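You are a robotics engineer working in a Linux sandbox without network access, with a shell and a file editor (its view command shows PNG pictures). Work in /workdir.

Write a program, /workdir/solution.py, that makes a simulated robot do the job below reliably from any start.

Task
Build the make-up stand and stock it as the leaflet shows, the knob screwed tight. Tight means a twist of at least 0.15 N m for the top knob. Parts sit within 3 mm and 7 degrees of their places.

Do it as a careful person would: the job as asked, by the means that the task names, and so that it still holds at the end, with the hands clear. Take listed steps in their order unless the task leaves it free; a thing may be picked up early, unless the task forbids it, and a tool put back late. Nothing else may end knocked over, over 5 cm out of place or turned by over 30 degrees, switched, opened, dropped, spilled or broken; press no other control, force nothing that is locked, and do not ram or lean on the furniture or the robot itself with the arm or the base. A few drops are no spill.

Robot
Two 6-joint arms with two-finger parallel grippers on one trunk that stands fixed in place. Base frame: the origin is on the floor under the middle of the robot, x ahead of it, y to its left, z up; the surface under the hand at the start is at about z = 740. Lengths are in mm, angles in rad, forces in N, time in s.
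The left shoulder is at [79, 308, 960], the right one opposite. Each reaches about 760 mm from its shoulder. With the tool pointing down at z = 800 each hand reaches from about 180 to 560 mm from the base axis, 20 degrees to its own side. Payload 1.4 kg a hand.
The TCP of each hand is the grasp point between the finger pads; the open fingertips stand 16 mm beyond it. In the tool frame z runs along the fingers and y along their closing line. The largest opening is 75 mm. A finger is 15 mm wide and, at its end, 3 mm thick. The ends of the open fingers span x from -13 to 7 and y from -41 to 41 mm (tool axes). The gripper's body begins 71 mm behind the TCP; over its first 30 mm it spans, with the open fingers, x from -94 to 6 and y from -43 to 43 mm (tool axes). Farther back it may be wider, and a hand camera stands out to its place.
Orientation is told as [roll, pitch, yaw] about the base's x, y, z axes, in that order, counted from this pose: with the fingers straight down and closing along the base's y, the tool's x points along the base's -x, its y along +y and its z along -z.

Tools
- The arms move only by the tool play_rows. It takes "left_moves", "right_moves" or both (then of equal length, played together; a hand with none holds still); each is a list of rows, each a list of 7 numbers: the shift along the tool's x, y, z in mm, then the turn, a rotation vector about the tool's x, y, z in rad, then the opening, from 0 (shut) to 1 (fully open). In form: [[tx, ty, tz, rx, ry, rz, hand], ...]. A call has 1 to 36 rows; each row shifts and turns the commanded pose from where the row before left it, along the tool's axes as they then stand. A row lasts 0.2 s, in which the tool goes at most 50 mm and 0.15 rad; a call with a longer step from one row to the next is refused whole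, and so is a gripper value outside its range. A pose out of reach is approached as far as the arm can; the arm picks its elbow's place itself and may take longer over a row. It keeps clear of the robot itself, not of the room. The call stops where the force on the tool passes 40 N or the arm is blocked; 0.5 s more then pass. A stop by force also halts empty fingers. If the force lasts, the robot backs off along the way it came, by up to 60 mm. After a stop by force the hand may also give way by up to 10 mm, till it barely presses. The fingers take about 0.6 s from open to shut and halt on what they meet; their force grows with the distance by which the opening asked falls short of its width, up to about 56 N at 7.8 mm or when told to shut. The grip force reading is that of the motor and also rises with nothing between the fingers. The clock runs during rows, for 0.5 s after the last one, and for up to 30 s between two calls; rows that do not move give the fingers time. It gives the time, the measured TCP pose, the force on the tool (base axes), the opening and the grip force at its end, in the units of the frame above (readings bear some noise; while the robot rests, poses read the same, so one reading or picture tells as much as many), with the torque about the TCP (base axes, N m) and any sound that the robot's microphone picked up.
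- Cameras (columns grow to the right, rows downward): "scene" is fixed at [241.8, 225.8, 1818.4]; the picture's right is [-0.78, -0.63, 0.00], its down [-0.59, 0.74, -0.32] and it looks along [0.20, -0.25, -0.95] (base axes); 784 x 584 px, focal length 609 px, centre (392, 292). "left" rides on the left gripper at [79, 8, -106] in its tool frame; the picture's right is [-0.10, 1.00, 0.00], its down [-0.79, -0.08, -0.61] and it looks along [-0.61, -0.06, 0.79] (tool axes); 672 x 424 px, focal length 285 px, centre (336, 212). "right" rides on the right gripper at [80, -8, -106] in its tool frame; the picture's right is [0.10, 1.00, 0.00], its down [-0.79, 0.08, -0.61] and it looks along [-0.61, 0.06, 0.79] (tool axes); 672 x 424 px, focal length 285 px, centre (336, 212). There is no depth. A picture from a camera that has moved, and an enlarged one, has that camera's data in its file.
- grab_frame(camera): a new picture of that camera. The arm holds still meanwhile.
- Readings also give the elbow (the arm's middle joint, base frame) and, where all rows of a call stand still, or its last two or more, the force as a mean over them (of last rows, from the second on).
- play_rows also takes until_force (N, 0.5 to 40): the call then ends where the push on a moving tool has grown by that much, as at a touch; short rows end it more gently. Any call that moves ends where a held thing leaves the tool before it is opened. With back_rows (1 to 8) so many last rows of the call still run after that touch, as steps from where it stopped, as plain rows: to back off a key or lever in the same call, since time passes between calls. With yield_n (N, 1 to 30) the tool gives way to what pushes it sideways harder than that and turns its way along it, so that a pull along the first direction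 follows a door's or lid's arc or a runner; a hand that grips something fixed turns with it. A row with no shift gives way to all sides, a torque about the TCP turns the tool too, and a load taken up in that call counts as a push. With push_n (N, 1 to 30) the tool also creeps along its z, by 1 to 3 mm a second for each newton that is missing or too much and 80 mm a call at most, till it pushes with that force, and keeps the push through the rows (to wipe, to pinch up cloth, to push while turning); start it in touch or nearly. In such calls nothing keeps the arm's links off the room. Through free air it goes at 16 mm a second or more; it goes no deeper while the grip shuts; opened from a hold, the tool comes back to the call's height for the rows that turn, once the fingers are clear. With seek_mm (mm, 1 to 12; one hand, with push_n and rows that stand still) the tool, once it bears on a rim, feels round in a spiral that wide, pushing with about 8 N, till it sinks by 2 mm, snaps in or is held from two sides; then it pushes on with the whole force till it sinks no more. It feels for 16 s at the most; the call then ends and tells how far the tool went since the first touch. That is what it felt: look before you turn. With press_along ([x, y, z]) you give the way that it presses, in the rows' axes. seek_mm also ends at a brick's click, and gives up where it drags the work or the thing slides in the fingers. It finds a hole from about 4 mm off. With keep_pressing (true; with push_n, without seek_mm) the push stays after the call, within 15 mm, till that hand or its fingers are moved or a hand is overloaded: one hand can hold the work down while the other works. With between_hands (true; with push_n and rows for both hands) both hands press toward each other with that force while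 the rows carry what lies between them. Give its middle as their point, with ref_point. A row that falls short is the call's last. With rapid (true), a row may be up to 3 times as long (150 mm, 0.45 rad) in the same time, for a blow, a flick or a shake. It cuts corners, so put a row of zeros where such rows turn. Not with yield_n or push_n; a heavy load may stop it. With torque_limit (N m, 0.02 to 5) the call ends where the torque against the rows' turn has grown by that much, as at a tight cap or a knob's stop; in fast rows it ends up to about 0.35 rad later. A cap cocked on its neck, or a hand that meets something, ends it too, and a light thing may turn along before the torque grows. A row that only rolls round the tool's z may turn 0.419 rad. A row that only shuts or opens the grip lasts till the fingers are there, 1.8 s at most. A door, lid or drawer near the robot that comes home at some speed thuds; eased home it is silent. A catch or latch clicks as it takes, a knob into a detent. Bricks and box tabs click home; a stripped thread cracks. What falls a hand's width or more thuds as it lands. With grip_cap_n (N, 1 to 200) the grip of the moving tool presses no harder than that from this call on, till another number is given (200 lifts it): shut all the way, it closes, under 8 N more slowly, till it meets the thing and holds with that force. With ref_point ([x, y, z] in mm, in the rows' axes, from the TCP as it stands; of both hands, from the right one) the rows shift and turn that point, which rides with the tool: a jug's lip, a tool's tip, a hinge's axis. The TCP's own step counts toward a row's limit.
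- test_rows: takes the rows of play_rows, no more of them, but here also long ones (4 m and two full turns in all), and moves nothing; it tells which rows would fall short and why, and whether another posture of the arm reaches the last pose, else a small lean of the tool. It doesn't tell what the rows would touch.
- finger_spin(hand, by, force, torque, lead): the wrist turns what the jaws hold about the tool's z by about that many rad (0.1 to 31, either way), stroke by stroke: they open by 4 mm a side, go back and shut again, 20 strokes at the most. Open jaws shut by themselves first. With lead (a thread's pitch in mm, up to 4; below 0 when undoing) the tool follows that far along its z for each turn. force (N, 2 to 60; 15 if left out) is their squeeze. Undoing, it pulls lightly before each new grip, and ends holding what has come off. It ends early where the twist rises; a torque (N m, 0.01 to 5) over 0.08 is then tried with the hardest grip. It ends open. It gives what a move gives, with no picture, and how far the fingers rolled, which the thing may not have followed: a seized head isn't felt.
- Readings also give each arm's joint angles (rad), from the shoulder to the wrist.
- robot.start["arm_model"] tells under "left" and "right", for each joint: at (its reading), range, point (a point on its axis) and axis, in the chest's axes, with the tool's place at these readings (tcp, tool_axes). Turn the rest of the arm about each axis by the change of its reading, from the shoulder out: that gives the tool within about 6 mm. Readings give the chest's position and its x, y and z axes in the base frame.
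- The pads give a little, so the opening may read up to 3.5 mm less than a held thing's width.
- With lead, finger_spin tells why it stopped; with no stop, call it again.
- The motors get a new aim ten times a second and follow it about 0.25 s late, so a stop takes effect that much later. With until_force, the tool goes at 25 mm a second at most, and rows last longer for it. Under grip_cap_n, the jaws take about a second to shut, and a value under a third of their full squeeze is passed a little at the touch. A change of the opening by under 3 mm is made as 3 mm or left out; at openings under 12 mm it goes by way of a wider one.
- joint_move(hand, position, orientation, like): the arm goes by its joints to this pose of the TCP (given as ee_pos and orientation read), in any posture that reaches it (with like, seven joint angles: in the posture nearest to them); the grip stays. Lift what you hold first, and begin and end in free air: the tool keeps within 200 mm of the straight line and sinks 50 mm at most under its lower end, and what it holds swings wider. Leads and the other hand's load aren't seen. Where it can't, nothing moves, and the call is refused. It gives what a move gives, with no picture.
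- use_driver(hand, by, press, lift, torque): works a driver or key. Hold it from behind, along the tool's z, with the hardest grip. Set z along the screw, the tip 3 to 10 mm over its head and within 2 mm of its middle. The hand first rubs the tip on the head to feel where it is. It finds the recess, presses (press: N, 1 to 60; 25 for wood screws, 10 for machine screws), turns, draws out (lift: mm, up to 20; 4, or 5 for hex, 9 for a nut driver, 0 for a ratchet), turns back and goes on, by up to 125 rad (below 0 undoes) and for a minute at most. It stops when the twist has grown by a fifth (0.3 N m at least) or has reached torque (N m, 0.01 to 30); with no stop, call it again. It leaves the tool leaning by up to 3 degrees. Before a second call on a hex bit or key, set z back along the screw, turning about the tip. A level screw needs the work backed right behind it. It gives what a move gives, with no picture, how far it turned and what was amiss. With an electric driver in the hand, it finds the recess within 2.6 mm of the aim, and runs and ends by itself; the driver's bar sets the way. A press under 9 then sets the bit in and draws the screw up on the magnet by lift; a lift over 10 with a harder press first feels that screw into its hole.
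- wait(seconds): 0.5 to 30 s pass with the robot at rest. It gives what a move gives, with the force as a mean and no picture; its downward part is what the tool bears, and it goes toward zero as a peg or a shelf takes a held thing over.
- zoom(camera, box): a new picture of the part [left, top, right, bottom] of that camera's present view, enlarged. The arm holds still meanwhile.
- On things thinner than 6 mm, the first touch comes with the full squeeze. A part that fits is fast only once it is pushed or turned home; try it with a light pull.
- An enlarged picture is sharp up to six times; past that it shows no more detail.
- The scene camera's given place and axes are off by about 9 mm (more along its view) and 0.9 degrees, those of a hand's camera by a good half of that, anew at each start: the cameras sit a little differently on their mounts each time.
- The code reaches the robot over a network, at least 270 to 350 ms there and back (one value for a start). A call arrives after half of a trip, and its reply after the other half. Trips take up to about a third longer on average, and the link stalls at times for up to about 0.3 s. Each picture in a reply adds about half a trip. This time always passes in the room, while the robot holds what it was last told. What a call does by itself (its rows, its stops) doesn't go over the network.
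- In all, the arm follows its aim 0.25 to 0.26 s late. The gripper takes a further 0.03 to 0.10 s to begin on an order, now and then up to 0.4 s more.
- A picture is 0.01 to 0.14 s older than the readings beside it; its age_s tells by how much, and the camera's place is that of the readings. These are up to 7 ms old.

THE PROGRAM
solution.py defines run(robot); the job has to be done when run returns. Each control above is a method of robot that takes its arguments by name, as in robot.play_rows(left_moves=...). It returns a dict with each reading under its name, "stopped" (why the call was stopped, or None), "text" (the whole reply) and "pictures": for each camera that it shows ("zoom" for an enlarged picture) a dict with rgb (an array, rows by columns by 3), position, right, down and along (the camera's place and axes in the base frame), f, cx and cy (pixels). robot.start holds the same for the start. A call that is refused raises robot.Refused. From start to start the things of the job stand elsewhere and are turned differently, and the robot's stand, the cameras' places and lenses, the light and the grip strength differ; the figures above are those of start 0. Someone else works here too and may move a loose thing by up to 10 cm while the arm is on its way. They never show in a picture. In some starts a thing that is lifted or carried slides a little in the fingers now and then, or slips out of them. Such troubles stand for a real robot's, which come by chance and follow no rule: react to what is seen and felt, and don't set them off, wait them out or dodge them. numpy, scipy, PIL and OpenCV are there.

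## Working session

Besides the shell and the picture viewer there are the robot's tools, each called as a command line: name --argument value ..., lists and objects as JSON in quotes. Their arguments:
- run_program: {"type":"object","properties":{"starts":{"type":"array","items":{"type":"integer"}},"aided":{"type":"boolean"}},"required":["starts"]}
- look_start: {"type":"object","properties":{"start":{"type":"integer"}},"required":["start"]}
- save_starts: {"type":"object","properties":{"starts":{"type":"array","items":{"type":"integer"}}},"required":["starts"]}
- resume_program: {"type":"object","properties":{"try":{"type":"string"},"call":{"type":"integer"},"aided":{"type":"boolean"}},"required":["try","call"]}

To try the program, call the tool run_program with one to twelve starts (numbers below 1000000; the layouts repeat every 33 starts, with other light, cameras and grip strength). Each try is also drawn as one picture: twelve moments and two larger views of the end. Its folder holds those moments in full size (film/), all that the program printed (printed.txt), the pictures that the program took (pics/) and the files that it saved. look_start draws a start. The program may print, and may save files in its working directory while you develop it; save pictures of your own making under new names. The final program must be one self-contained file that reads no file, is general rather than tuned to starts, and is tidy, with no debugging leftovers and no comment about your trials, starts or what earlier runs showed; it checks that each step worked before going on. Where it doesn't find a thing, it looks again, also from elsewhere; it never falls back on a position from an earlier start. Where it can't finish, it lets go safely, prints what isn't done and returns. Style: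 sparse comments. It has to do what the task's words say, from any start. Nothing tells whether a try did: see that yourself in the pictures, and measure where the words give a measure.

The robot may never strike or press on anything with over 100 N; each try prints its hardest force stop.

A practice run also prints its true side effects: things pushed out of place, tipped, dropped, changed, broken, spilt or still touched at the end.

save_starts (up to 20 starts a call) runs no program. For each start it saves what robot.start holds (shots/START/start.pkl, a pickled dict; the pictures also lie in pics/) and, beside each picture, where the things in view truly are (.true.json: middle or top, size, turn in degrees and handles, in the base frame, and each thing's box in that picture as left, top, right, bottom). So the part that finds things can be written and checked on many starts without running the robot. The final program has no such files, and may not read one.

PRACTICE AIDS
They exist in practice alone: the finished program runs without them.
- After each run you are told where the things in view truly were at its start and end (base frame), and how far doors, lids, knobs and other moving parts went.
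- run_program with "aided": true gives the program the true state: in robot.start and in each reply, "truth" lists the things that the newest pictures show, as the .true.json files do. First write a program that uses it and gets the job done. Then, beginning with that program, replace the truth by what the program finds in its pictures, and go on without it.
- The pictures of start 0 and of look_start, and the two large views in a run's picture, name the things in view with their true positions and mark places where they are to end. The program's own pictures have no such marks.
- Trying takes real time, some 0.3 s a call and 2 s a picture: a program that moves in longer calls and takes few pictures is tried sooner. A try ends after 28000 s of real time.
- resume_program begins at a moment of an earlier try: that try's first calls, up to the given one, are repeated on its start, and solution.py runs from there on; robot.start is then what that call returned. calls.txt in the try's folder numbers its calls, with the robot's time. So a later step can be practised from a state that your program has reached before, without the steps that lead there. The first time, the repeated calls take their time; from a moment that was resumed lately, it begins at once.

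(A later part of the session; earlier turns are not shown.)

```bash
cd /workdir; cat src/world.py
```

```text
from shapes import *

STATES = 240
RACKED = np.array([2, 0.4, 0.2, 0.02, 0.002, 0.01])
IN_PLANE = np.array([3, 0, 3, 0, 0.09, 0])
PLAY = np.array([0.12, 0.035, 0.035, 0.035, 0.035, 0.035]) * DEG
WOBBLE = np.array([0.7, 0.7, 0.7, 0.003, 0.003, 0.003])


class Filter:
    """A Kalman filter over the errors of the arms, the cameras and the things."""

    def __init__(self):
        self.P = np.zeros((STATES, STATES))
        self.members, self.used = [], 0

    def claim(self, member, sigma):
        member.filter, member.at = self, slice(self.used, self.used + len(sigma))
        self.members.append(member)
        self.used += len(sigma)
        self.fade(member.at, 0, sigma)

    def fade(self, at, keep, sigma):
        self.P[at] *= keep
        self.P[:, at] *= keep
        self.P[at, at] += np.diag((1 - keep ** 2) * np.square(sigma))

    def spread(self, J):
        return J @ self.P @ J.T

    def learn(self, J, pull, shrink):
        K = self.P @ J.T
        self.P -= K @ shrink @ K.T
        self.P = (self.P + self.P.T) / 2
        for member in self.members:
            member.correct((K @ pull)[member.at])


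class Frame:
    """An uncertain pose in a parent frame, or in the room."""

    def __init__(self, kalman, parent, T, sigma):
        self.parent, self.T = parent, T
        kalman.claim(self, sigma)

    def pose(self):
        return self.parent.pose() @ self.T if self.parent else self.T

    def rates(self):
        J = adjoint(inv(self.T)) @ self.parent.rates() if self.parent else np.zeros((6, STATES))
        J[:, self.at] += np.eye(6)
        return J

    def correct(self, x):
        self.T = nudge(self.T, x)

    def within(self, other):
        """The pose in another frame, and how it depends on the filter's state."""
        if other is None:
            return self.pose(), self.rates()
        T = inv(other.pose()) @ self.pose()
        return T, self.rates() - adjoint(inv(T)) @ other.rates()

    def attach(self, parent):
        F = np.eye(STATES)
        self.T, F[self.at] = self.within(parent)
        self.parent, self.filter.P = parent, self.filter.spread(F)

    def reset(self, parent, T, sigma):
        self.parent, self.T = parent, T
        self.filter.fade(self.at, 0, sigma)

    def loosen(self, sigma, axes=np.eye(4)):
        A = adjoint(axes)
        self.filter.P[self.at, self.at] += A * np.square(sigma) @ A.T

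    def constrain(self, other, T, sigma):
        """Takes it as known that this frame lies at T in the other, in whose axes sigma counts."""
        (now, J), A = self.within(other), adjoint(pose(T[:3, :3].T))
        W = np.linalg.inv(self.filter.spread(J) + A * np.square(sigma) @ A.T)
        self.filter.learn(J, W @ offset(now, T), W)

    def root(self):
        return self.parent.root() if isinstance(self.parent, Thing) else self

    def rides(self, other):
        return self is other or isinstance(self.parent, Frame) and self.parent.rides(other)


class Joints:
    """The end of an arm as it truly stands: the joint readings with their offsets, sag and play."""

    def __init__(self, kalman, hand, q):
        self.hand, self.q, self.x = hand, q, np.zeros(15)
        kalman.claim(self, np.r_[np.array([1.5, 2, 2, 2, 2, 2, 0.6, 0.6, 0.6]) * DEG, PLAY])

    def basis(self, q):
        frames = forward(self.hand, q)
        weight = (frames[4][:3, 3] + frames[6][:3, 3]) / 2
        levers = [(weight - T[:3, 3]) @ frames[0][:3, 0] / 400 for T in frames[1:4]]
        return np.hstack([np.eye(6), np.eye(6)[:, 1:4] * levers, np.eye(6)])

    def true(self, q=None):
        q = self.q if q is None else q
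        return q + self.basis(q) @ self.x

    def pose(self):
        return forward(self.hand, self.true())[-1]

    def rates(self):
        J = np.zeros((6, STATES))
        J[:, self.at] = offset(self.pose(), forward(self.hand, self.true() + 1e-5 * np.eye(6))[-1]).T / 1e-5 @ self.basis(self.q)
        return J

    def correct(self, x):
        self.x = self.x + x


class Hand:
    """What is known of one arm, its fingers and its camera."""

    def __init__(self, kalman, name, start):
        self.name, self.filter, self.read = name, kalman, read_pose(start, name)
        self.gap = start[name + "_finger_gap"]
        self.joints = Joints(kalman, name, solve(name, self.read)[0])
        flange = Frame(kalman, self.joints, pose(), [1.5] * 3 + [0.005] * 3)
        self.tool = Frame(kalman, flange, pose(), WOBBLE)
        view = View(start["pictures"][name])
        self.mount = inv(self.read) @ view.T
        self.eye = Frame(kalman, self.tool, inv(self.find_fingers(view)), [0.3] * 3 + [0.002] * 3)

    def find_fingers(self, view):
        shape, given = finger_outline(self.gap), inv(self.mount)
        shifts = np.mgrid[-12:13:4, -12:13:4, -18:19:3].reshape(3, -1).T
        start = search(view, shape, given @ pose(None, shifts), 4)[0][1]
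        found = fit(view, shape, start, given, np.diag([36, 36, 36, 6e-5, 6e-5, 6e-5]), reaches=(6, 5, 4, 3, 2, 2))
        return found.T if found.quality > 0.6 else given

    def moved_to(self, read):
        way = norm(offset(self.read, read) * (1, 1, 1, 150, 150, 150))
        if way > 0.25:
            self.read, self.joints.q = read, solve(self.name, read)[0]
            keep = np.exp(-way / 2)
            self.joints.x[9:] *= keep
            self.filter.fade(slice(self.joints.at.stop - 6, self.joints.at.stop), keep, PLAY)
            keep = np.exp(-way / 200)
            self.tool.T = nudge(pose(), keep * offset(pose(), self.tool.T))
            self.filter.fade(self.tool.at, keep, WOBBLE)

    def balls(self):
        pts, radii = link_balls(forward(self.name, self.joints.true()))
        grip = gripper_balls(self.gap)
        return np.vstack([pts, apply(self.tool.pose(), grip[:, :3])]), np.r_[radii, grip[:, 3]]


class Thing(Frame):
    def __init__(self, kalman, kind, parent, T, sigma):
        super().__init__(kalman, parent, T, sigma)
        self.kind, self.shape = kind, SHAPES[kind]
        self.seat, self.lost, self.missed, self.sure = None, False, 0, 0.0

    def middle(self):
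        return apply(self.pose(), UP * self.shape.bounds[1] / 2)

    def size(self):
        return np.hypot(self.shape.bounds[0], self.shape.bounds[1] / 2)

    def astray(self):
        """Whether it has come to rest otherwise than upright on the table or in a holder."""
        return not self.parent and (self.kind == "panel" or tilt(self.T) > 0.1 or self.T[2, 3] > TABLE + 4)

    def footprint(self):
        return self.middle()[:2], self.size() if self.astray() else self.shape.bounds[0]


COUNTS = {"leaflet": 1, "large tier": 1, "rack": 1, "small tier": 1, "base": 1, "lipstick": 4, "varnish": 4, "jar": 4, "knob": 1,
          "panel": 4}
TURNS = {"leaflet": np.arange(-24, 25, 4) * DEG, "rack": np.arange(0, 180, 9) * DEG}
# The colour that gives a fallen thing away, and how high up on it the middle of that colour lies.
STAINS = {"jar": ("pink", 12), "varnish": ("red", 17), "lipstick": ("navy", 36), "knob": ("gold", 17), "panel": ("green", 38),
          "large tier": (None, 10), "small tier": (None, 10)}


@lru_cache
def attitudes(kind):
    """The turns, some 15 degrees apart, in which a thing may come to rest."""
    steepest = 45 if "tier" in kind else 90 if kind == "panel" else 180
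    return np.array([rz(yaw) @ ry(slope) @ rz(spin) for slope in np.arange(0, steepest + 1, 15) * DEG
                     for yaw in np.linspace(0, 2 * np.pi, max(round(24 * np.sin(slope)), 1), endpoint=False)
                     for spin in np.arange(12 if kind == "panel" else 1) * 15 * DEG])


class World:
    """Finds the things in pictures and keeps track of them."""

    def __init__(self, robot):
        self.robot, self.filter, self.things = robot, Filter(), []
        self.hands = {name: Hand(self.filter, name, robot.start) for name in SIDE}
        self.eyes = {name: hand.eye for name, hand in self.hands.items()}
        self.eyes["scene"] = Frame(self.filter, None, View(robot.start["pictures"]["scene"]).T, [6, 6, 10] + [0.012] * 3)
        self.lenses = {name: View(robot.start["pictures"][name]) for name in self.eyes}

    def all(self, kind):
        return [t for t in self.things if t.kind == kind]

    def one(self, kind):
        return self.all(kind)[0]

    def note(self, reply):
        for name, hand in self.hands.items():
            hand.moved_to(read_pose(reply, name))
            hand.gap = reply[name + "_finger_gap"]

    def picture(self, camera, around=None):
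        """Takes a picture; around gives points that an enlarged one has to hold."""
        lens = self.lenses[camera]
        if around is None:
            return self.view(camera, self.robot.grab_frame(camera=camera)["pictures"][camera])
        uv = np.clip(lens.project(apply(inv(self.eyes[camera].pose()), around)), 0, (lens.w, lens.h))
        full = np.array([lens.w, lens.h]) / 2
        half = full * np.clip((np.ptp(uv, axis=0) / 2 / full).max(), 0.17, 1)
        if half[0] > 0.9 * full[0]:
            return self.picture(camera)
        centre = np.clip((uv.min(0) + uv.max(0)) / 2, half, 2 * full - half)
        box = [int(v) for v in (*(centre - half), *(centre + half))]
        return self.view(camera, self.robot.zoom(camera=camera, box=box)["pictures"]["zoom"])

    def view(self, camera, pic):
        view = View(pic, self.lenses[camera].white)
        view.eye = self.eyes[camera]
        if view.f > 1.2 * self.lenses[camera].f:
            view.grey = self.lenses[camera].grey
        if camera in self.hands:
            hand = self.hands[camera]
            hand.moved_to(view.T @ inv(hand.mount))
            for hull in finger_hulls(hand.gap):
                view.cover(apply(inv(hand.eye.T), hull), 0.8)
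        for name, hand in self.hands.items():
            if name != camera:
                pts, radii = hand.balls()
                view.blot(apply(inv(view.eye.pose()), pts), radii + 8)
        return view

    def figure(self, thing, view):
        """The shape by which a thing is known in a picture, and the things that make it up."""
        if thing.kind != "rack":
            return thing.shape, [thing]
        eye = inv(thing.pose()) @ view.eye.pose()[:, 3]
        return rack(self.racked(), tuple(x for x in (-1, 1) if x * eye[0] < 25)), [t for t in self.things if t.rides(thing)]

    def racked(self):
        """The slots of the rack that hold a panel."""
        return tuple(sorted(round(t.T[1, 3] / 38 + 1.5) for t in self.all("panel") if t.parent in self.all("rack")))

    def screens(self, camera, T, size, skip):
        """What may hide a thing at T (camera axes)."""
        V, found = inv(camera), []
        for t in self.things:
            p, q = apply(V, t.middle()), T[:3, 3]
            along = np.clip(p @ q / (q @ q), 0, 1)
            if t not in skip and not t.lost and norm(p - along * q) < t.size() + 2 * size * along:
                found.append((t.shape, V @ t.pose(), 0.0 if t.shape.bounds[0] > 50 else 1.0))
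        return found

    def measure(self, view, thing):
        """Refines a thing's pose from a picture: True if it is there, False if not, None if the picture can't tell."""
        (shape, parts), (T, J), thing.sure = self.figure(thing, view), thing.within(view.eye), 0.0
        middle, eye = apply(T, UP * shape.bounds[1] / 2), inv(T)[:3, 3]
        if middle[2] < 30:
            return None
        screens = self.screens(view.eye.pose(), T, thing.size(), parts)
        way, dot = middle @ T[:3, :3] / norm(middle), middle[2] / view.f
        floor = np.zeros((6, 6))
        floor[:3, :3] = np.eye(3) * (0.15 + 0.3 * dot) ** 2 + np.outer(way, way) * (0.003 * norm(middle)) ** 2
        floor[3:, 3:] = np.eye(3) * ((0.15 + 0.2 * dot) / thing.size()) ** 2
        if thing.kind == "base":
            floor[5, 5] = min(0.03 + 0.25 * dot ** 2, 0.6) ** 2  # the post's turn shows only faintly
        A = adjoint(pose(None, UP * shape.bounds[1] / 2))
        S = self.filter.spread(J) + A @ floor @ A.T
        if not shape.rough and np.trace(S[:3, :3]) - way @ S[:3, :3] @ way > 250:
            return None
        if thing.kind == "panel" and abs(eye[1]) < 22 and abs(eye[0]) > 60 and abs(eye[2] - 38) > 45 and norm(middle) < 230:
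            corner, screens = np.sign(eye[::2] - (0, 38)), [(other, U, 1.5) for other, U, _ in screens]
            shape, (found, S) = edge_on(*corner), self.register_edge_on(view, thing, corner, T, S, screens)
        else:
            found = register(view, shape, T, S, screens)
        self.trace(view, thing, shape, T, S, found, screens)
        E, real = shape.outline(eye)
        share = found.count / max((~shape.hides(E[real, :3], eye, -shape.soft)).sum(), 1)
        x = offset(T, found.T)
        if found.count < 15 or share < 0.25 and found.count < 60 and (found.count < 25 or found.quality < 0.8 or norm(x[:3]) > 2):
            return None
        if found.quality < 0.5 or surprise(x, S) > 30 or colour(view, shape, found.T, screens) < 0.3:
            return False if share > 0.6 else None
        self.filter.learn(J, np.linalg.solve(S, x), np.linalg.solve(np.eye(6) + found.info @ S, found.info))
        thing.sure = found.quality * (shape is thing.shape)
        return True

    def register_edge_on(self, view, thing, corner, T, S, screens):
        """A panel's top shows between the fingers. It easily slips in its plane, so a wider fit is tried as well."""
        shape, top = edge_on(*corner), pose(None, (38 + 25 * corner[1]) * UP)
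        if thing.parent is view.eye.parent:
            view = view.bared(apply(T @ top, CUBE * (44, 1.6, 0) + 13 * corner[1] * UP))
        wide = S + adjoint(top) * IN_PLANE ** 2 @ adjoint(top).T
        ends = fit(view, edge_on(*corner, True), T, T, wide, screens, (11 * view.f / norm(T @ top[:, 3]), 12, 6))
        found, other = register(view, shape, T, S, screens), fit(view, shape, ends.T, T, wide, screens)
        if (other.quality - 0.5) * other.count < (found.quality - 0.5) * found.count + 6:
            return found, S
        thing.loosen(IN_PLANE, top)
        return other, wide

    def trace(self, *args):
        pass

    def look(self, view, things=None):
        """Measures things in a picture, the large ones first; gives those that were seen."""
        results = {}
        for t in sorted(things or self.things, key=lambda t: (COUNTS.get(t.kind) != 1, -t.shape.bounds[0])):
            if not t.lost and t.kind != "leaflet":
                results[t] = self.measure(view, t)
        for t in [t for t, there in results.items() if there is False]:
            if t.parent:
                results[t] = self.refind(view, t)
            elif any(results.values()):
                results[t] = self.relocate(view, t)
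        for t, there in results.items():
            t.missed = 0 if there else t.missed + (there is False)
        return [t for t, there in results.items() if there]

    def refind(self, view, thing):
        """Looks more widely for a thing that is held or belongs to another."""
        there, known = self.measure(view, thing), self.filter.P
        for scale in (1, 3):
            if there is False:
                self.filter.P = known.copy()
                if not isinstance(thing.parent, Thing):
                    thing.loosen(scale * np.array([3, 1, 3, 0.03, 0.12, 0.03]), inv(thing.T))
                elif thing.shape.rough and thing.seat:
                    thing.root().loosen((12 * scale, 12 * scale, 0, 0, 0, 0.3))
                elif thing.seat is None:
                    thing.loosen(scale * np.array([2, 2, 3, 0.07, 0.07, 0.03]))
                else:
                    break
                there = self.measure(view, thing)
                if not there:
                    self.filter.P, there = known, False
        return there

    def relocate(self, view, thing):
        here = thing.pose()[:2, 3]
        found = [] if thing.astray() else self.candidates([(view, here - 130, here + 130)], thing.kind, thing)
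        return bool(found) and self.settle(view, thing, found[0][2])

    def settle(self, view, thing, T, doubt=0.1):
        """Starts afresh with a thing that is seen at T (camera axes), its distance unsure by the share doubt."""
        thing.reset(view.eye, T, np.array([40, 40, 40, 1, 1, 5 if thing.kind == "base" else 1]) * doubt)
        way = T[:3, 3] @ T[:3, :3] * doubt
        self.filter.P[thing.at, thing.at][:3, :3] += np.outer(way, way)
        thing.attach(None)
        thing.lost = False
        if apply(thing.T, thing.shape.points)[:, 2].min() < TABLE + 5 or doubt > 0.05:
            self.ground(thing)
        return self.measure(view, thing)

    def ground(self, thing):
        """A thing rests on the table; if it nearly stands or lies square on it, it quite does."""
        for _ in range(3):
            R = thing.T[:3, :3]
            k = np.abs(R[2]).argmax()
            up = R @ (R[2] * (np.eye(3)[k] if thing.shape.period or k == 2 else (1, 1, 0)))
            square = norm(up) > np.cos(8 * DEG) or thing.kind not in STAINS
            R = expm(np.cross(up / norm(up), UP) * square) @ R
            height = 0 if square and R[2, 2] > 0.9 else -(thing.shape.points @ R[2]).min()
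            sigma = (1e4, 1e4, 0.2, 0.002, 0.002, 1e2) if square else (1e4, 1e4, 2, 1e2, 1e2, 1e2)
            thing.constrain(None, pose(R, (*thing.T[:2, 3], TABLE + height)), sigma)

    def candidates(self, patches, kind, skip=None):
        """Where pictures, each of a rectangle of the table, show a thing of this kind that is not yet known; best first."""
        shape, parts = self.figure(skip, patches[0][0]) if skip else (rack((0, 1, 2, 3)) if kind == "rack" else SHAPES[kind], [])
        found = []
        taken = [t.footprint() for t in self.things if t is not skip and not t.lost and t.parent is None and t.kind not in ("leaflet", "rack")]
        for view, low, high in patches:
            camera, tried = view.eye.pose(), []
            for score, T in scan(view, shape.rough or shape, camera, low, high, TABLE, TURNS.get(kind, (0.0,))):
                if score < 0.2 or len(tried) > 3 + 2 * COUNTS[kind]:
                    break
                if all(norm(T[:2, 3] - p) > r for p, r in tried + taken):
                    tried.append((T[:2, 3], 14))
                    T = inv(camera) @ T
                    screens = self.screens(camera, T, shape.bounds[0], parts)
                    sigma = np.array([3, 3, 3, 0.015, 0.015, 0.33 if shape.period == QUARTER else 0.06])
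                    f = register(view, shape, T, np.diag(sigma ** 2), screens)
                    quality, tint = f.quality * f.count / (f.count + 12), colour(view, shape, f.T, screens)
                    self.trace(view, kind, quality, tint, score, f.T)
                    if (quality > 0.44 and tint > 0.55) if COUNTS[kind] > 1 else (quality > 0.6 and tint > 0.45):
                        found.append((quality + score, view, f.T))
        best = []
        for score, view, T in sorted(found, key=lambda f: -f[0]):
            eye, place = view.eye.pose()[:3, 3], apply(view.eye.pose(), T[:3, 3])
            place = (eye + (place - eye) * (TABLE - eye[2]) / (place[2] - eye[2]))[:2]
            if all(norm(place - p) > r + 0.6 * min(shape.bounds[0], 40) for p, r in taken):
                best.append((score, view, T))
                taken.append((place, shape.bounds[0]))
        return best

    def clues(self, view, thing, near):
        """Places on the table, nearest first, toward which a picture shows a lost thing's colour."""
        camera, tint, places = view.eye.pose(), STAINS[thing.kind][0], []
        if not tint:
            return [near]
        alike = (thing.kind, "leaflet") + ("rack", "base") * (tint == "gold")
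        known = [apply(inv(camera) @ t.pose(), t.shape.points) for t in self.things if t.kind in alike and not t.lost]
        for middle, area in view.stains(tint, known):
            ray = camera[:3, :3] @ view.ray(middle)
            far = (camera[2, 3] - near[2]) / max(-ray[2], 0.01)
            place = camera[:3, 3] + far * ray
            if 240 < place[0] < 850 and abs(place[1]) < 650 and 100 < area * (far / view.f) ** 2 < 8 * thing.size() ** 2:
                places.append(place)
        return sorted(places, key=lambda p: norm(p - near))

    def guesses(self, view, thing, place):
        """Poses in which a thing seen toward a place may lie, on the table or on something else."""
        camera, shape, R = view.eye.pose(), thing.shape, attitudes(thing.kind)
        (tint, height), eye = STAINS[thing.kind], camera[:3, 3]
        ray, under = (place - eye) / (eye[2] - place[2]), (shape.points @ R[:, 2].T).min(0) - height * R[:, 2, 2]
        tops = [(t, apply(t.pose(), t.shape.skin)[:, 2].max()) for t in self.things if not t.lost and 45 < t.size() < 100]
        levels = {round((z - TABLE) / 24) * 24 for t, z in tops
                  if z < eye[2] - 80 and norm((eye + ray * (eye[2] - z) - t.middle())[:2]) < t.size() + thing.size() / 2}
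        reach, square, found = (0.45 * thing.size() if tint else 70) * view.f / (eye[2] - TABLE), np.abs(R[:, 2]).max(1) > 0.99, []
        for level in levels | {0}:
            poses = inv(camera) @ pose(R, eye + np.outer(eye[2] - TABLE - level + under, ray)) @ pose(None, -height * UP)
            for some in (poses[square], poses[~square]):
                found += search(view, shape.rough or shape, some, reach, (), max(2.0, reach / 11), 70)[:6]
        return [camera @ T for _, T in sorted(found, key=lambda f: -f[0])[:14]]

    def agreement(self, thing, T, sights):
        """Fits a guess to several pictures in turn, each with its camera; gives a score and the pose."""
        shape, total = thing.shape, 0.0
        A = adjoint(pose(None, UP * shape.bounds[1] / 2))
        S = A * np.square([5, 5, 5, 0.1, 0.1, 0.33 if shape.period == QUARTER else 0.1]) @ A.T
        for view, camera in sights:
            U, S = inv(camera) @ T, S + A * np.square([0.8, 0.8, 0.8, 0.008, 0.008, 0.008]) @ A.T
            screens = self.screens(camera, U, thing.size(), [thing])
            f = register(view, shape, U, S, screens)
            total += f.quality * f.count / (f.count + 12) + 0.3 * (colour(view, shape, f.T, screens) - 1) - 0.005 * surprise(offset(U, f.T), S)
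            T, S = camera @ f.T, np.linalg.inv(np.linalg.inv(S) + f.info)
        pts = apply(T, shape.points)
        low = pts[:, 2].min() - TABLE
        beside = min(t.shape.distance(apply(inv(t.pose()), pts)).min() for t in self.things if not t.lost)
        unsupported = max(abs(min(low, beside)) - 3, 0) / 80 + 0.08 * (beside > 6 and np.abs(T[2, :3]).max() < 0.97)
        return total / len(sights) - unsupported, T

    def lose(self, thing):
        thing.attach(None)
        thing.seat, thing.lost, thing.missed = None, True, 0

    def missing(self):
        return [kind for kind, count in COUNTS.items() if sum(not t.lost for t in self.all(kind)) < count]

    def discover(self, patches, kinds=COUNTS):
        """Searches pictures for whatever is missing and stands on the table."""
        for kind in (k for k in self.missing() if k in kinds and k != "panel"):
            for _, view, T in self.candidates(patches, kind):
                if kind not in self.missing():
                    break
                lost = [t for t in self.all(kind) if t.lost]
                thing = lost[0] if lost else Thing(self.filter, kind, None, T, np.zeros(6))
                if not lost:
                    self.things.append(thing)
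                    if kind == "rack":
                        self.things += [Thing(self.filter, "panel", thing, slot, RACKED) for slot in RACK_SLOTS]
                self.settle(view, thing, T)

    def watch_table(self):
        """Checks with the fixed camera that the loose things are still where they were."""
        loose = [t for t in self.things if t.parent is None and not t.lost and t.kind != "leaflet"]
        self.look(self.picture("scene", np.vstack([t.middle() + CUBE * (t.size() + 30) for t in loose])), loose)

    def scan_table(self):
        """Goes over the table with the fixed camera, strip by strip."""
        if "leaflet" in self.missing():
            self.discover([(self.picture("scene"), (540, -350), (850, 350))], ["leaflet"])
        patches = []
        for y in (-450, -150, 150, 450):
            view = self.picture("scene", (530, y, TABLE + 40) + CUBE * (290, 200, 40))
            self.look(view)
            patches.append((view, (230, y - 170), (830, y + 170)))
        for thing in self.things:
            if thing.missed > 1 and thing.parent is None:
                self.lose(thing)
        self.discover(patches)
```

```bash
cd /workdir; cat src/plan.py
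```

```text
from world import *

# T is the tool's pose in the thing's frame; the fingers open by spare on each side, and by half of it to let go.
Grasp = namedtuple("Grasp", "T width spare merit")
Move = namedtuple("Move", "score thing seat hand grasp pick")

ROOMY = 40.0
BACK = 50.0
SHORT_BACK = 36.0
LIFT = 28.0
HOVER = 15.0
EASY = 24.0
TIPPED = pose(ry(7 * DEG), (-1.9, 0, 4.2))
FIRST_TURN = np.array([-12, -24, -36, -48]) * DEG


class Seat:
    """A place at T in the parent, or on the table. A thing enters from mouth above it, maybe tipped, and ends at rest in it."""

    def __init__(self, parent, T, mouth, tipped=False, rest=np.eye(4)):
        self.parent, self.T, self.mouth, self.tipped, self.rest = parent, T, mouth, tipped, rest

    def pose(self):
        return self.parent.pose() @ self.T if self.parent else self.T


def leaning(at, width, spare, leans, yaw=0.0, merit=0.0, short=0.0):
    return [Grasp(backed(pose(tool_axes(yaw, lean * DEG), at), short), width, spare, merit - (lean / 25) ** 2) for lean in leans]


def round_grasps(z, width, spare, tip):
    """The last ones hold with the fingertips alone, to reach farthest."""
    return leaning(z * UP, width, spare, (0, 15, 25, 34, 42, 49)) + leaning(tip * UP, width, spare, (50, 54, 57), merit=-5, short=9)


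def lying_grasps(at, width, spare, depth, leans, yaw=0.0):
    """For a thing on its side; the fingertips go down by depth past its middle."""
    return [leaning(at, width, spare, [lean], yaw, short=max(16 + (4.6 * abs(np.cos(lean * DEG)) - depth) / abs(np.sin(lean * DEG)), 0))[0]
            ._replace(merit=-5) for lean in leans]


def tipped_grasps(head, foot, length, depth):
    """By the head, to stand a round thing up or turn it; by the foot, if it is upside down; and from end to end."""
    ends = [backed(pose(np.array([[0, 0, 1], [s, 0, 0], [0, s, 0]]), length / 2 * UP), max(20.6 - 1.41 * depth, 0)) for s in (-1, 1)]
    return (lying_grasps(head[0] * UP, head[1], 7, depth, (-42, -48, -55, -70, -90, 50, 56, 63, 90, 110, 126, 138))
            + lying_grasps(foot[0] * UP, foot[1], 7, depth, (-127, 138))
            + [Grasp(T, length, min((75 - length) / 2, 7), -9) for T in ends])


def backed(T, way):
    return T @ pose(None, np.multiply.outer(way, -UP))


GRASPS = {
    "jar": round_grasps(33, 39, 7, 31),
    "varnish": round_grasps(57, 16.4, 8, 55),
    "lipstick": round_grasps(60, 20, 8, 56),
    "knob": round_grasps(28, 28, 7, 25),
    "small tier": leaning(23.5 * UP, 28, 6, (0, 15, 25, 35, 42, 48))
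    + [g for a in (-30, 30) for g in leaning(23.5 * UP, 38, 5, (40, 48), a * DEG, -12)],
    "large tier": [g for a in (-21 * DEG, 21 * DEG) for side in (-1, 1)
                   for g in leaning(rz(a) @ (86, 0, 23), 4, 6, (0, 15, 25, 33, 40), a + side * QUARTER)],
    "panel": [g for x in (-14, 0, 14) for g in leaning((x, 0, 63), 5, 7, (0, 15, 22, 28, 34, 40, 50), merit=-abs(x) / 20)]
    + leaning(66 * UP, 69, 3, (15, 25, 33, 40, 47), QUARTER),
    "base": leaning(111 * UP, 12, 6, (10, 22, 32, 42)),
}

# More grasps, for things that have fallen.
RESCUES = {
    "jar": tipped_grasps((31, 39), (7, 38.6), 38, 15),
    "varnish": tipped_grasps((55, 16.4), (10, 26.6), 68, 10),
    "lipstick": tipped_grasps((57, 20), (12, 20), 72, 7.5),
    "knob": tipped_grasps((24, 28), (6, 21.4), 30, 11),
    "panel": lying_grasps(66 * UP, 69, 3, 1.9, (-40, -47, -54, -70, -90, 50, 56, 63, 90), QUARTER)
    + leaning(66 * UP, 69, 3, (-30, -15, 0), QUARTER, -3)
    + [g._replace(merit=-5) for x, leans in ((-22, (35, 55, 63)), (0, (-35, -18)), (22, (-35, -52, -60)))
       for g in leaning((x, 0, 63), 5, 7, leans)],
}


def grasps(kind):
    return GRASPS[kind] + RESCUES.get(kind, [])


def seats(world, kind):
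    def four(parent, radius, first, mouth):
        return [Seat(world.one(parent), pose(rz(first + k * QUARTER)) @ pose(None, (radius, 0, 4)), mouth, kind == "panel")
                for k in range(4)]

    if kind in ("large tier", "small tier", "knob"):
        z = {"large tier": 14, "small tier": 94, "knob": 120}[kind]
        return [Seat(world.one("base"), pose(None, z * UP), 132 - z)]
    return four(*{"panel": ("large tier", 48.5, 0, 16.5), "jar": ("large tier", 56, QUARTER / 2, 5),
                  "varnish": ("small tier", 53, 0, 13.5), "lipstick": ("small tier", 53, QUARTER / 2, 13.5)}[kind])


def turns(shape):
    """The turns after which a shape is the same."""
    T = pose(rz(np.arange(0, 2 * np.pi - 0.01, shape.period or 12 * DEG)))
    return np.vstack([T, T @ pose(rx(np.pi), 76 * UP)]) if shape is SHAPES["panel"] else T


def between(q0, q1, step=0.03):
    return np.linspace(q0, q1, int(np.abs(q1 - q0).max() / step) + 2)


def glide(A, B, count):
    """Poses on the level from A to B."""
    t = np.linspace(0, 1, count)
    return pose(rz(t * wrap(heading(B) - heading(A))) @ A[:3, :3], A[:3, 3] + np.outer(t, B[:3, 3] - A[:3, 3]))


def travel(T):
    """The way between successive poses, with a turn counted by the sweep of the hand."""
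    x = offset(T[:-1], T[1:])
    return np.maximum(norm(x[:, :3]), 320 * norm(x[:, 3:]))


HAND_BALLS = np.array([(0, 0, -10, 35), (-25, 0, -80, 62), (-70, 0, -82, 48), (10, 0, -135, 52), (87, 0, -115, 27)], float)
# Ways out of a place: straight up by so much, then to a point (outward, sideways, up).
DETOURS = [[(0, (-pull, 0, h)) for h in (20, 50, 100, 150, 200) for pull in (0, 0.35 * h + 10, h + 50)] + [(100, (-70, 0, 130))],
           [(rise, (out, side, rise + h)) for rise in (0, 30, 60, 90, 110) for out in (20, -40, -120) for side in (-80, 0, 80)
            for h in (10, 70)]]
TRUNK = Shape()
TRUNK.box((20, 0, 838), (145, 425, 52))
TRUNK.tube(60, 800, 1900, at=(-40, 0))
for side in SIDE:
    TRUNK.tube(72, 880, 1000, at=shoulder(side)[:2])


def trunk_room(pts, radii):
    return (np.minimum(TRUNK.distance(pts.reshape(-1, 3)).reshape(pts.shape[:-1]), 700 - np.abs(pts[..., 1])) - radii).min(-1)


def reach(name, stations):
    """Scores rows of poses by how easily the arm takes all of them."""
    q, margin = solve(name, stations)
    margin, twist = margin.min(0), (q[0, ..., 4] - QUARTER) ** 2 + 0.6 * q[0, ..., 5] ** 2
    free = trunk_room(apply(stations[[0, -2]], HAND_BALLS[:, :3]), HAND_BALLS[:, 3]).min(0) > 4
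    return q, np.where(free & (margin > 0.025), 20 - 0.3 / np.maximum(margin, 0.025) - twist, -np.inf)


def worth_of(score):
    return score + np.where(score > EASY, 100, 50)


def pairings(worth, seat_count):
    """Each way to give the things seats, as keys of worth."""
    things = list({thing: 0 for thing, _ in worth})
    return [[pair for pair in zip(things, order) if pair in worth]
            for order in permutations(range(max(seat_count, len(things))), len(things))]


class Planner:
    """Chooses grasps and ways that are in reach and touch nothing."""

    def __init__(self, world):
        self.world, self.ground, self.failed = world, None, []

    def gaps(self, pts, radii, skip):
        """Clearance of balls, given for several postures, from the things and the table, which fingertips may graze."""
        gaps = pts[..., 2] - TABLE - np.where(radii > 0, radii, -2)
        centres = pts.mean(1)
        span = norm(pts - centres[:, None]).max() + radii.max() + ROOMY
        for t in self.world.things:
            if t not in skip and not t.lost:
                rows = np.flatnonzero(norm(centres - t.middle()) < t.size() + span)
                i, k = np.nonzero(((pts[rows] - t.middle()) ** 2).sum(-1) < (t.size() + radii + ROOMY) ** 2)
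                if len(i):
                    i = rows[i]
                    gaps[i, k] = np.minimum(gaps[i, k], t.shape.distance(apply(inv(t.pose()), pts[i, k])) - radii[k])
        return np.minimum(gaps.min(1), ROOMY)

    def hand_room(self, T, gap, skip, load=None):
        grip = gripper_balls(gap) if load is None else np.vstack([gripper_balls(gap), np.c_[load, np.zeros(len(load))]])
        return self.gaps(apply(T, grip[:, :3]), grip[:, 3] + np.clip(-grip[:, 2] / 25 - 0.6, 0, 2), skip)

    def room(self, name, q, gap, skip=(), load=None):
        """Clearance of the arm, and of the points that it carries, at each posture."""
        frames = forward(name, q)
        pts, radii = link_balls(frames)
        return np.min([self.hand_room(frames[-1], gap, skip, load), self.gaps(pts[:, 9:], radii[9:] + 4, skip),
                       trunk_room(pts[:, 9:], radii[9:]), trunk_room(apply(frames[-1], HAND_BALLS[:, :3]), HAND_BALLS[:, 3])], 0)

    def rate(self, name, T, lifts, gap, width, skip):
        """Scores grasp poses by the reach and the clearance on the way back along the fingers and straight up.

        Without a hand's name only the gripper's clearance counts."""
        stations = np.array([backed(T, b) for b in (0, 14, 30, BACK)] + [raised(T, h) for h in lifts])
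        q, score = reach(name, stations) if name else (None, np.zeros(len(T)))
        clear = np.where(score > -np.inf, ROOMY, 0.0)
        for k, S in enumerate(stations):
            ok, opening = clear > 1.5, gap if k < 4 else width
            if ok.any():
                room = self.room(name, q[k, ok], opening, skip) if name and k == 0 else self.hand_room(S[ok], opening, skip)
                clear[ok] = np.minimum(clear[ok], room)
        return np.where(clear > 1.5, score - 14 / np.maximum(clear, 1.5), -np.inf)

    def picks(self, thing, name, grasp):
        T = thing.pose() @ turns(thing.shape) @ grasp.T
        return T, self.rate(name, T, (LIFT,), grasp.width + 2 * grasp.spare, grasp.width, [thing])

    def places(self, thing, name, grasp, seat, skip=()):
        T = seat.pose() @ seat.rest @ turns(thing.shape) @ grasp.T
        lifts = np.r_[np.arange(12, seat.mouth + 6, 25), seat.mouth + HOVER]
        score = self.rate(name, T, lifts, grasp.width + grasp.spare, grasp.width, [thing, *skip])
        if seat.tipped:
            entry = seat.pose() @ TIPPED @ turns(thing.shape) @ grasp.T
            score = np.minimum(score, self.rate(name, entry, lifts, grasp.width, grasp.width, [thing, *skip])) - 3
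        if thing.kind == "knob" and seat.parent:
            score = np.min([np.roll(score, k) for k in range(len(FIRST_TURN) + 1)], 0)
        return T, score

    def opening(self, T, thing, grasp):
        """How far the fingers can open to let go at T."""
        stations = backed(T, np.array([0, 14, 30.0]))
        gaps = [min(round(grasp.width + k * grasp.spare), 75) for k in (1, 1.5, 2, 3)]
        return max(gaps, key=lambda gap: min((gap - grasp.width) / 2, self.hand_room(stations, gap, [thing]).min() + 1.5))

    def sweep(self, knob, name, grasp):
        """The headings, in clockwise order, through which a hand can turn the knob on its stud."""
        place = knob.pose()[:3, 3]
        out = place - shoulder(name)
        angles = np.arctan2(out[1], out[0]) + np.arange(100, -101, -5) * DEG
        T = pose(rz(angles), place) @ grasp.T
        q, margin = solve(name, np.array([T, backed(T, SHORT_BACK)]))
        ok = np.r_[False, (margin.min(0) > 0.1) & (self.room(name, q[0], grasp.width + 24, [knob]) > 7), False]
        return max((angles[a:b] for a, b in np.flatnonzero(np.diff(ok)).reshape(-1, 2)), key=len, default=angles[:0])

    def options(self, things):
        """For each hand and grasp, the things that it can take, with the best score and pose."""
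        found = {}
        for thing in things:
            for name in SIDE:
                for k, grasp in enumerate(grasps(thing.kind) if thing.astray() else GRASPS[thing.kind]):
                    T, score = self.picks(thing, name, grasp)
                    merit = grasp.merit - 5 * sum(m.thing is thing and m.hand == name and m.grasp is grasp for m in self.failed)
                    if score.max() > -np.inf:
                        found.setdefault((name, k), []).append((thing, score.max() + merit, T[score.argmax()]))
        return found

    def moves(self, options, free):
        """The best pairing of things with seats, as far as it can be done now."""
        best = {}
        for (name, k), takes in options.items():
            grasp = grasps(takes[0][0].kind)[k]
            for n, seat in enumerate(free):
                ease = self.places(takes[0][0], name, grasp, seat)[1].max()
                for thing, score, T in takes:
                    if score + ease > best.get((thing, n), (-np.inf,))[0]:
                        best[thing, n] = Move(score + ease, thing, seat, name, grasp, T)
        return max(([best[pair] for pair in way] for way in pairings(best, len(free))),
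                   key=lambda moves: sum(worth_of(m.score) for m in moves))

    def mark_ground(self):
        """The table is known to reach at least as far as things stand on it."""
        feet = [apply(t.pose(), t.shape.skin)[:, :2] for t in self.world.things if t.kind != "leaflet"]
        self.ground = cv2.convexHull(np.float32(np.vstack(feet)))

    def spots(self, inset, step):
        grid = np.mgrid[260:700:step, -520:521:step, TABLE:TABLE + 1].reshape(3, -1).T
        return grid[[cv2.pointPolygonTest(self.ground, (x, y), True) > inset for x, y, _ in grid]]

    def openness(self, pts, skip):
        """How far points on the table are from the things, on the level."""
        room = [t.shape.distance(apply(inv(t.pose()), pts + 9 * UP)) if t.kind in ("leaflet", "rack", "panel") or t.astray()
                else norm((pts - t.middle())[:, :2]) - t.shape.bounds[0] for t in self.world.things if t not in skip and not t.lost]
        return np.min(room, 0)

    def stand_move(self, options, free, least):
        """A shift and turn of the stand after which most of the things can be put in."""
        base = self.world.one("base")
        if self.world.one("small tier").seat or not options:
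            return None
        W, parts = base.pose(), [t for t in self.world.things if t.rides(base)]
        loose, radius = [t for t in self.world.things if t not in parts], max(t.shape.bounds[0] for t in parts)
        here = W[:3, 3]
        need = min(self.openness(here[None], parts)[0] - 1, radius + 14)
        spots = [here] + [p for p in self.spots(45, 25) if 20 < norm(p - here) < 190 and abs(p[1]) < 130
                          and self.openness(np.linspace(here, p, 8), parts).min() > need
                          and self.openness(p[None], parts)[0] > 100]
        goals = np.array([pose(rz(heading(W) + a * DEG), p) for p in spots for a in range(-90, 91, 15)])
        worth = {}
        for (name, k), takes in options.items():
            for n, seat in enumerate(free):
                T, score = self.places(takes[0][0], None, grasps(takes[0][0].kind)[k], seat, loose)
                ok = score > -np.inf
                if ok.any():
                    T = (goals @ inv(W))[:, None] @ T[ok][::1 + ok.sum() // 8]
                    ease = reach(name, np.array([T, raised(T, seat.mouth + HOVER + 12)]))[1].max(1) + score.max()
                    for thing, take, _ in takes:
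                        worth[thing, n] = np.maximum(worth.get((thing, n), 0), worth_of(ease + take))
        value = np.max([sum((worth[pair] for pair in way), np.zeros(len(goals))) for way in pairings(worth, len(free))], 0)
        shift, turn = norm(goals[:, :3, 3] - here), np.abs(wrap(heading(goals) - heading(W)))
        value -= shift / 80 + turn + norm(goals[:, :2, 3] - (400, 0)) / 25
        handles = [(name, grasp, T, score + grasp.merit) for name in SIDE for grasp in GRASPS["base"]
                   for T, score in zip(*self.picks(base, name, grasp)) if score > -np.inf]
        tries = 0
        for g in np.argsort(-value):
            if value[g] < 30 or tries > 8:
                return None
            steps = glide(W, goals[g], 6) @ inv(W)
            rated = [(score + reach(name, raised(steps @ T, 15)[::-1, None])[1][0], name, grasp, T) for name, grasp, T, score in handles]
            score, name, grasp, T = max(rated, key=lambda r: r[0], default=(-np.inf,) * 4)
            if score > 20 and self.room(name, solve(name, steps @ T)[0], 24, parts).min() > 10:
                tries += 1
                base.T = goals[g]
                helps = self.moves(options, free)
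                base.T = W
                if any(m.score > least for m in helps):
                    return Move(score, base, Seat(None, goals[g], 0), name, grasp, T)

    def stops(self, thing):
        """Free places where a thing can stand for a while."""
        if thing.kind == "panel":
            rack = self.world.one("rack")
            return [Seat(rack, slot, 14) for k, slot in enumerate(RACK_SLOTS) if k not in self.world.racked()]
        spots = self.spots(thing.shape.bounds[0], 30)
        clear = self.openness(spots, [thing]) - thing.shape.bounds[0]
        found = []
        for name in SIDE:
            far = norm((spots - shoulder(name))[:, :2])
            ranks = np.argsort(np.abs(far - 440) + np.abs(spots[:, 1]) / 2 - 2 * np.minimum(clear, 60))
            found += [Seat(None, pose(rz(heading(thing.pose())), spots[k]), 0) for k in ranks[clear[ranks] > 18][:8]]
        return found

    def beds(self, thing):
        """Free places where a thing can lie on its side, turned every way."""
        R = ry(QUARTER) @ rz(QUARTER * (thing.kind == "panel"))
        rest = pose(R, (-thing.shape.bounds[1] / 2, 0, -(thing.shape.points @ R[2]).min()))
        spots = self.spots(50, 30)
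        spots = spots[self.openness(spots, [thing]) > thing.size() + 25]
        found = []
        for name in SIDE:
            out = spots - shoulder(name)
            for k in np.argsort(np.abs(norm(out[:, :2]) - 330) - np.minimum(self.openness(spots, [thing]), 130))[:3]:
                found += [Seat(None, pose(rz(np.arctan2(out[k, 1], out[k, 0]) + a * QUARTER), spots[k]), 0, rest=rest) for a in range(4)]
        return found

    def relay(self, options, stops, rating, least):
        """Puts a thing down where the rating of its options is higher than least."""
        best = None
        for thing in {t: 0 for takes in options.values() for t, _, _ in takes}:
            mine = {key: [take for take in takes if take[0] is thing] for key, takes in options.items()}
            home = thing.parent, thing.T
            for stop in stops(thing):
                for there in self.moves({key: takes for key, takes in mine.items() if takes}, [stop]):
                    thing.parent, thing.T = stop.parent, stop.T @ stop.rest
                    onward = rating(self.options([thing]))
                    thing.parent, thing.T = home
                    if onward > least:
                        best, least = there, onward + 1
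            if best:
                return best

    def rescue(self, thing, free):
        """The next move for a fallen thing: into a seat, else upright to a stop, else one that leads there."""
        def best(options, places):
            return max((m for place in places for m in self.moves(options, [place])), key=lambda m: m.score, default=None)

        def righting(options):
            move = best(options, stops + free)
            return move.score + 20 if move else max((takes[0][1] for (_, k), takes in options.items() if k in seatable), default=-np.inf)

        options, stops = self.options([thing]), self.stops(thing)
        stops = stops[::1 + len(stops) // 6]
        seated, stood = best(options, free), best(options, stops)
        if seated or stood:
            return seated if not stood or seated and seated.score > stood.score - 6 else stood
        move = self.stand_move(options, free, -np.inf)
        if move or thing.kind not in RESCUES:
            return move
        seatable = [k for k, g in enumerate(grasps(thing.kind)) if any(self.places(thing, None, g, s)[1].max() > -np.inf for s in free)]
        return self.relay(options, self.beds, righting, righting(options) + 2)

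    def next_move(self, things, free):
        """The move to make next: into a seat if that is easy, else one that makes it so."""
        def seating(options):
            return max((m.score for m in self.moves(options, free)), default=-np.inf)

        def by_faces(options):
            return max((takes[0][1] for (_, k), takes in options.items() if grasps("panel")[k].width < 60), default=-np.inf)

        for move in (self.rescue(thing, free) for thing in things if thing.astray()):
            if move:
                return move
        things = [thing for thing in things if not thing.astray()]
        if not things:
            return None
        options = self.options(things)
        moves = self.moves(options, free)
        easy = [m for m in moves if m.score > EASY]
        if easy:
            return min(easy, key=lambda m: m.score)
        best = max(moves, key=lambda m: m.score, default=None)
        least = best.score + 4 if best else -np.inf
        move = self.stand_move(options, free, least)
        if things[0].kind == "panel":
            return move or best or self.relay(options, self.stops, by_faces, by_faces(options) + 1)
        return move or self.relay(options, self.stops, seating, least) or best

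    def cost(self, name, q, gap, skip, load, floor):
        clear = self.room(name, q, gap, skip, load)
        if clear.min() < floor:
            return np.inf
        T = forward(name, q)[-1]
        lowest = apply(T, np.vstack([16 * UP, load]))[..., 2].min(1)
        risk = (np.maximum(ROOMY - clear, 0) / (np.maximum(clear, 0) + 4)) ** 2 + np.clip((TABLE + 90 - lowest) / 20, 0, 1.5)
        return travel(T) @ (1 + risk[1:])

    def route(self, name, q0, q1, gap, skip, load):
        """Postures from q0 to q1: straight to a high point, by the joints to another, and straight down; or None."""
        for corners in DETOURS:
            way = self.route_over(name, q0, q1, gap, skip, load, corners)
            if way is not None:
                return way

    def route_over(self, name, q0, q1, gap, skip, load, corners):
        ends = self.room(name, np.array([q0, q1]), gap, skip, load)
        legs = []
        for q, room in zip((q0, q1), ends):
            T = forward(name, q)[-1]
            legs.append([(0.0, q[None])])
            for rise, shift in corners:
                bends = [np.zeros(3), rise * UP, rz(-SIDE[name] * q[0]) @ shift]
                line = np.vstack([bends[0]] + [np.linspace(a, b, int(np.ceil(norm(b - a) / 12)) + 1)[1:] for a, b in zip(bends, bends[1:])])
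                leg, margin = solve(name, pose(None, line) @ T)
                if margin[1:].min() > min(0.02, margin[0]):
                    legs[-1].append((self.cost(name, leg, gap, skip, load, min(4.0, room - 1)), leg))
        pairs = [(c0 + c1, travel(forward(name, between(a[-1], b[-1], 0.2))[-1]).sum(), a, b)
                 for c0, a in legs[0] for c1, b in legs[1] if c0 + c1 < np.inf]
        best, way = np.inf, None
        for both, length, a, b in sorted(pairs, key=lambda p: p[0] + p[1]):
            if both + length >= best:
                break
            total = both + self.cost(name, between(a[-1], b[-1], 0.04), gap, skip, load, min(6.0, ends.min() - 1))
            if total < best:
                best, way = total, np.vstack([a[:-1], between(a[-1], b[-1]), b[-2::-1][:len(b) - 1]])
        return way
```

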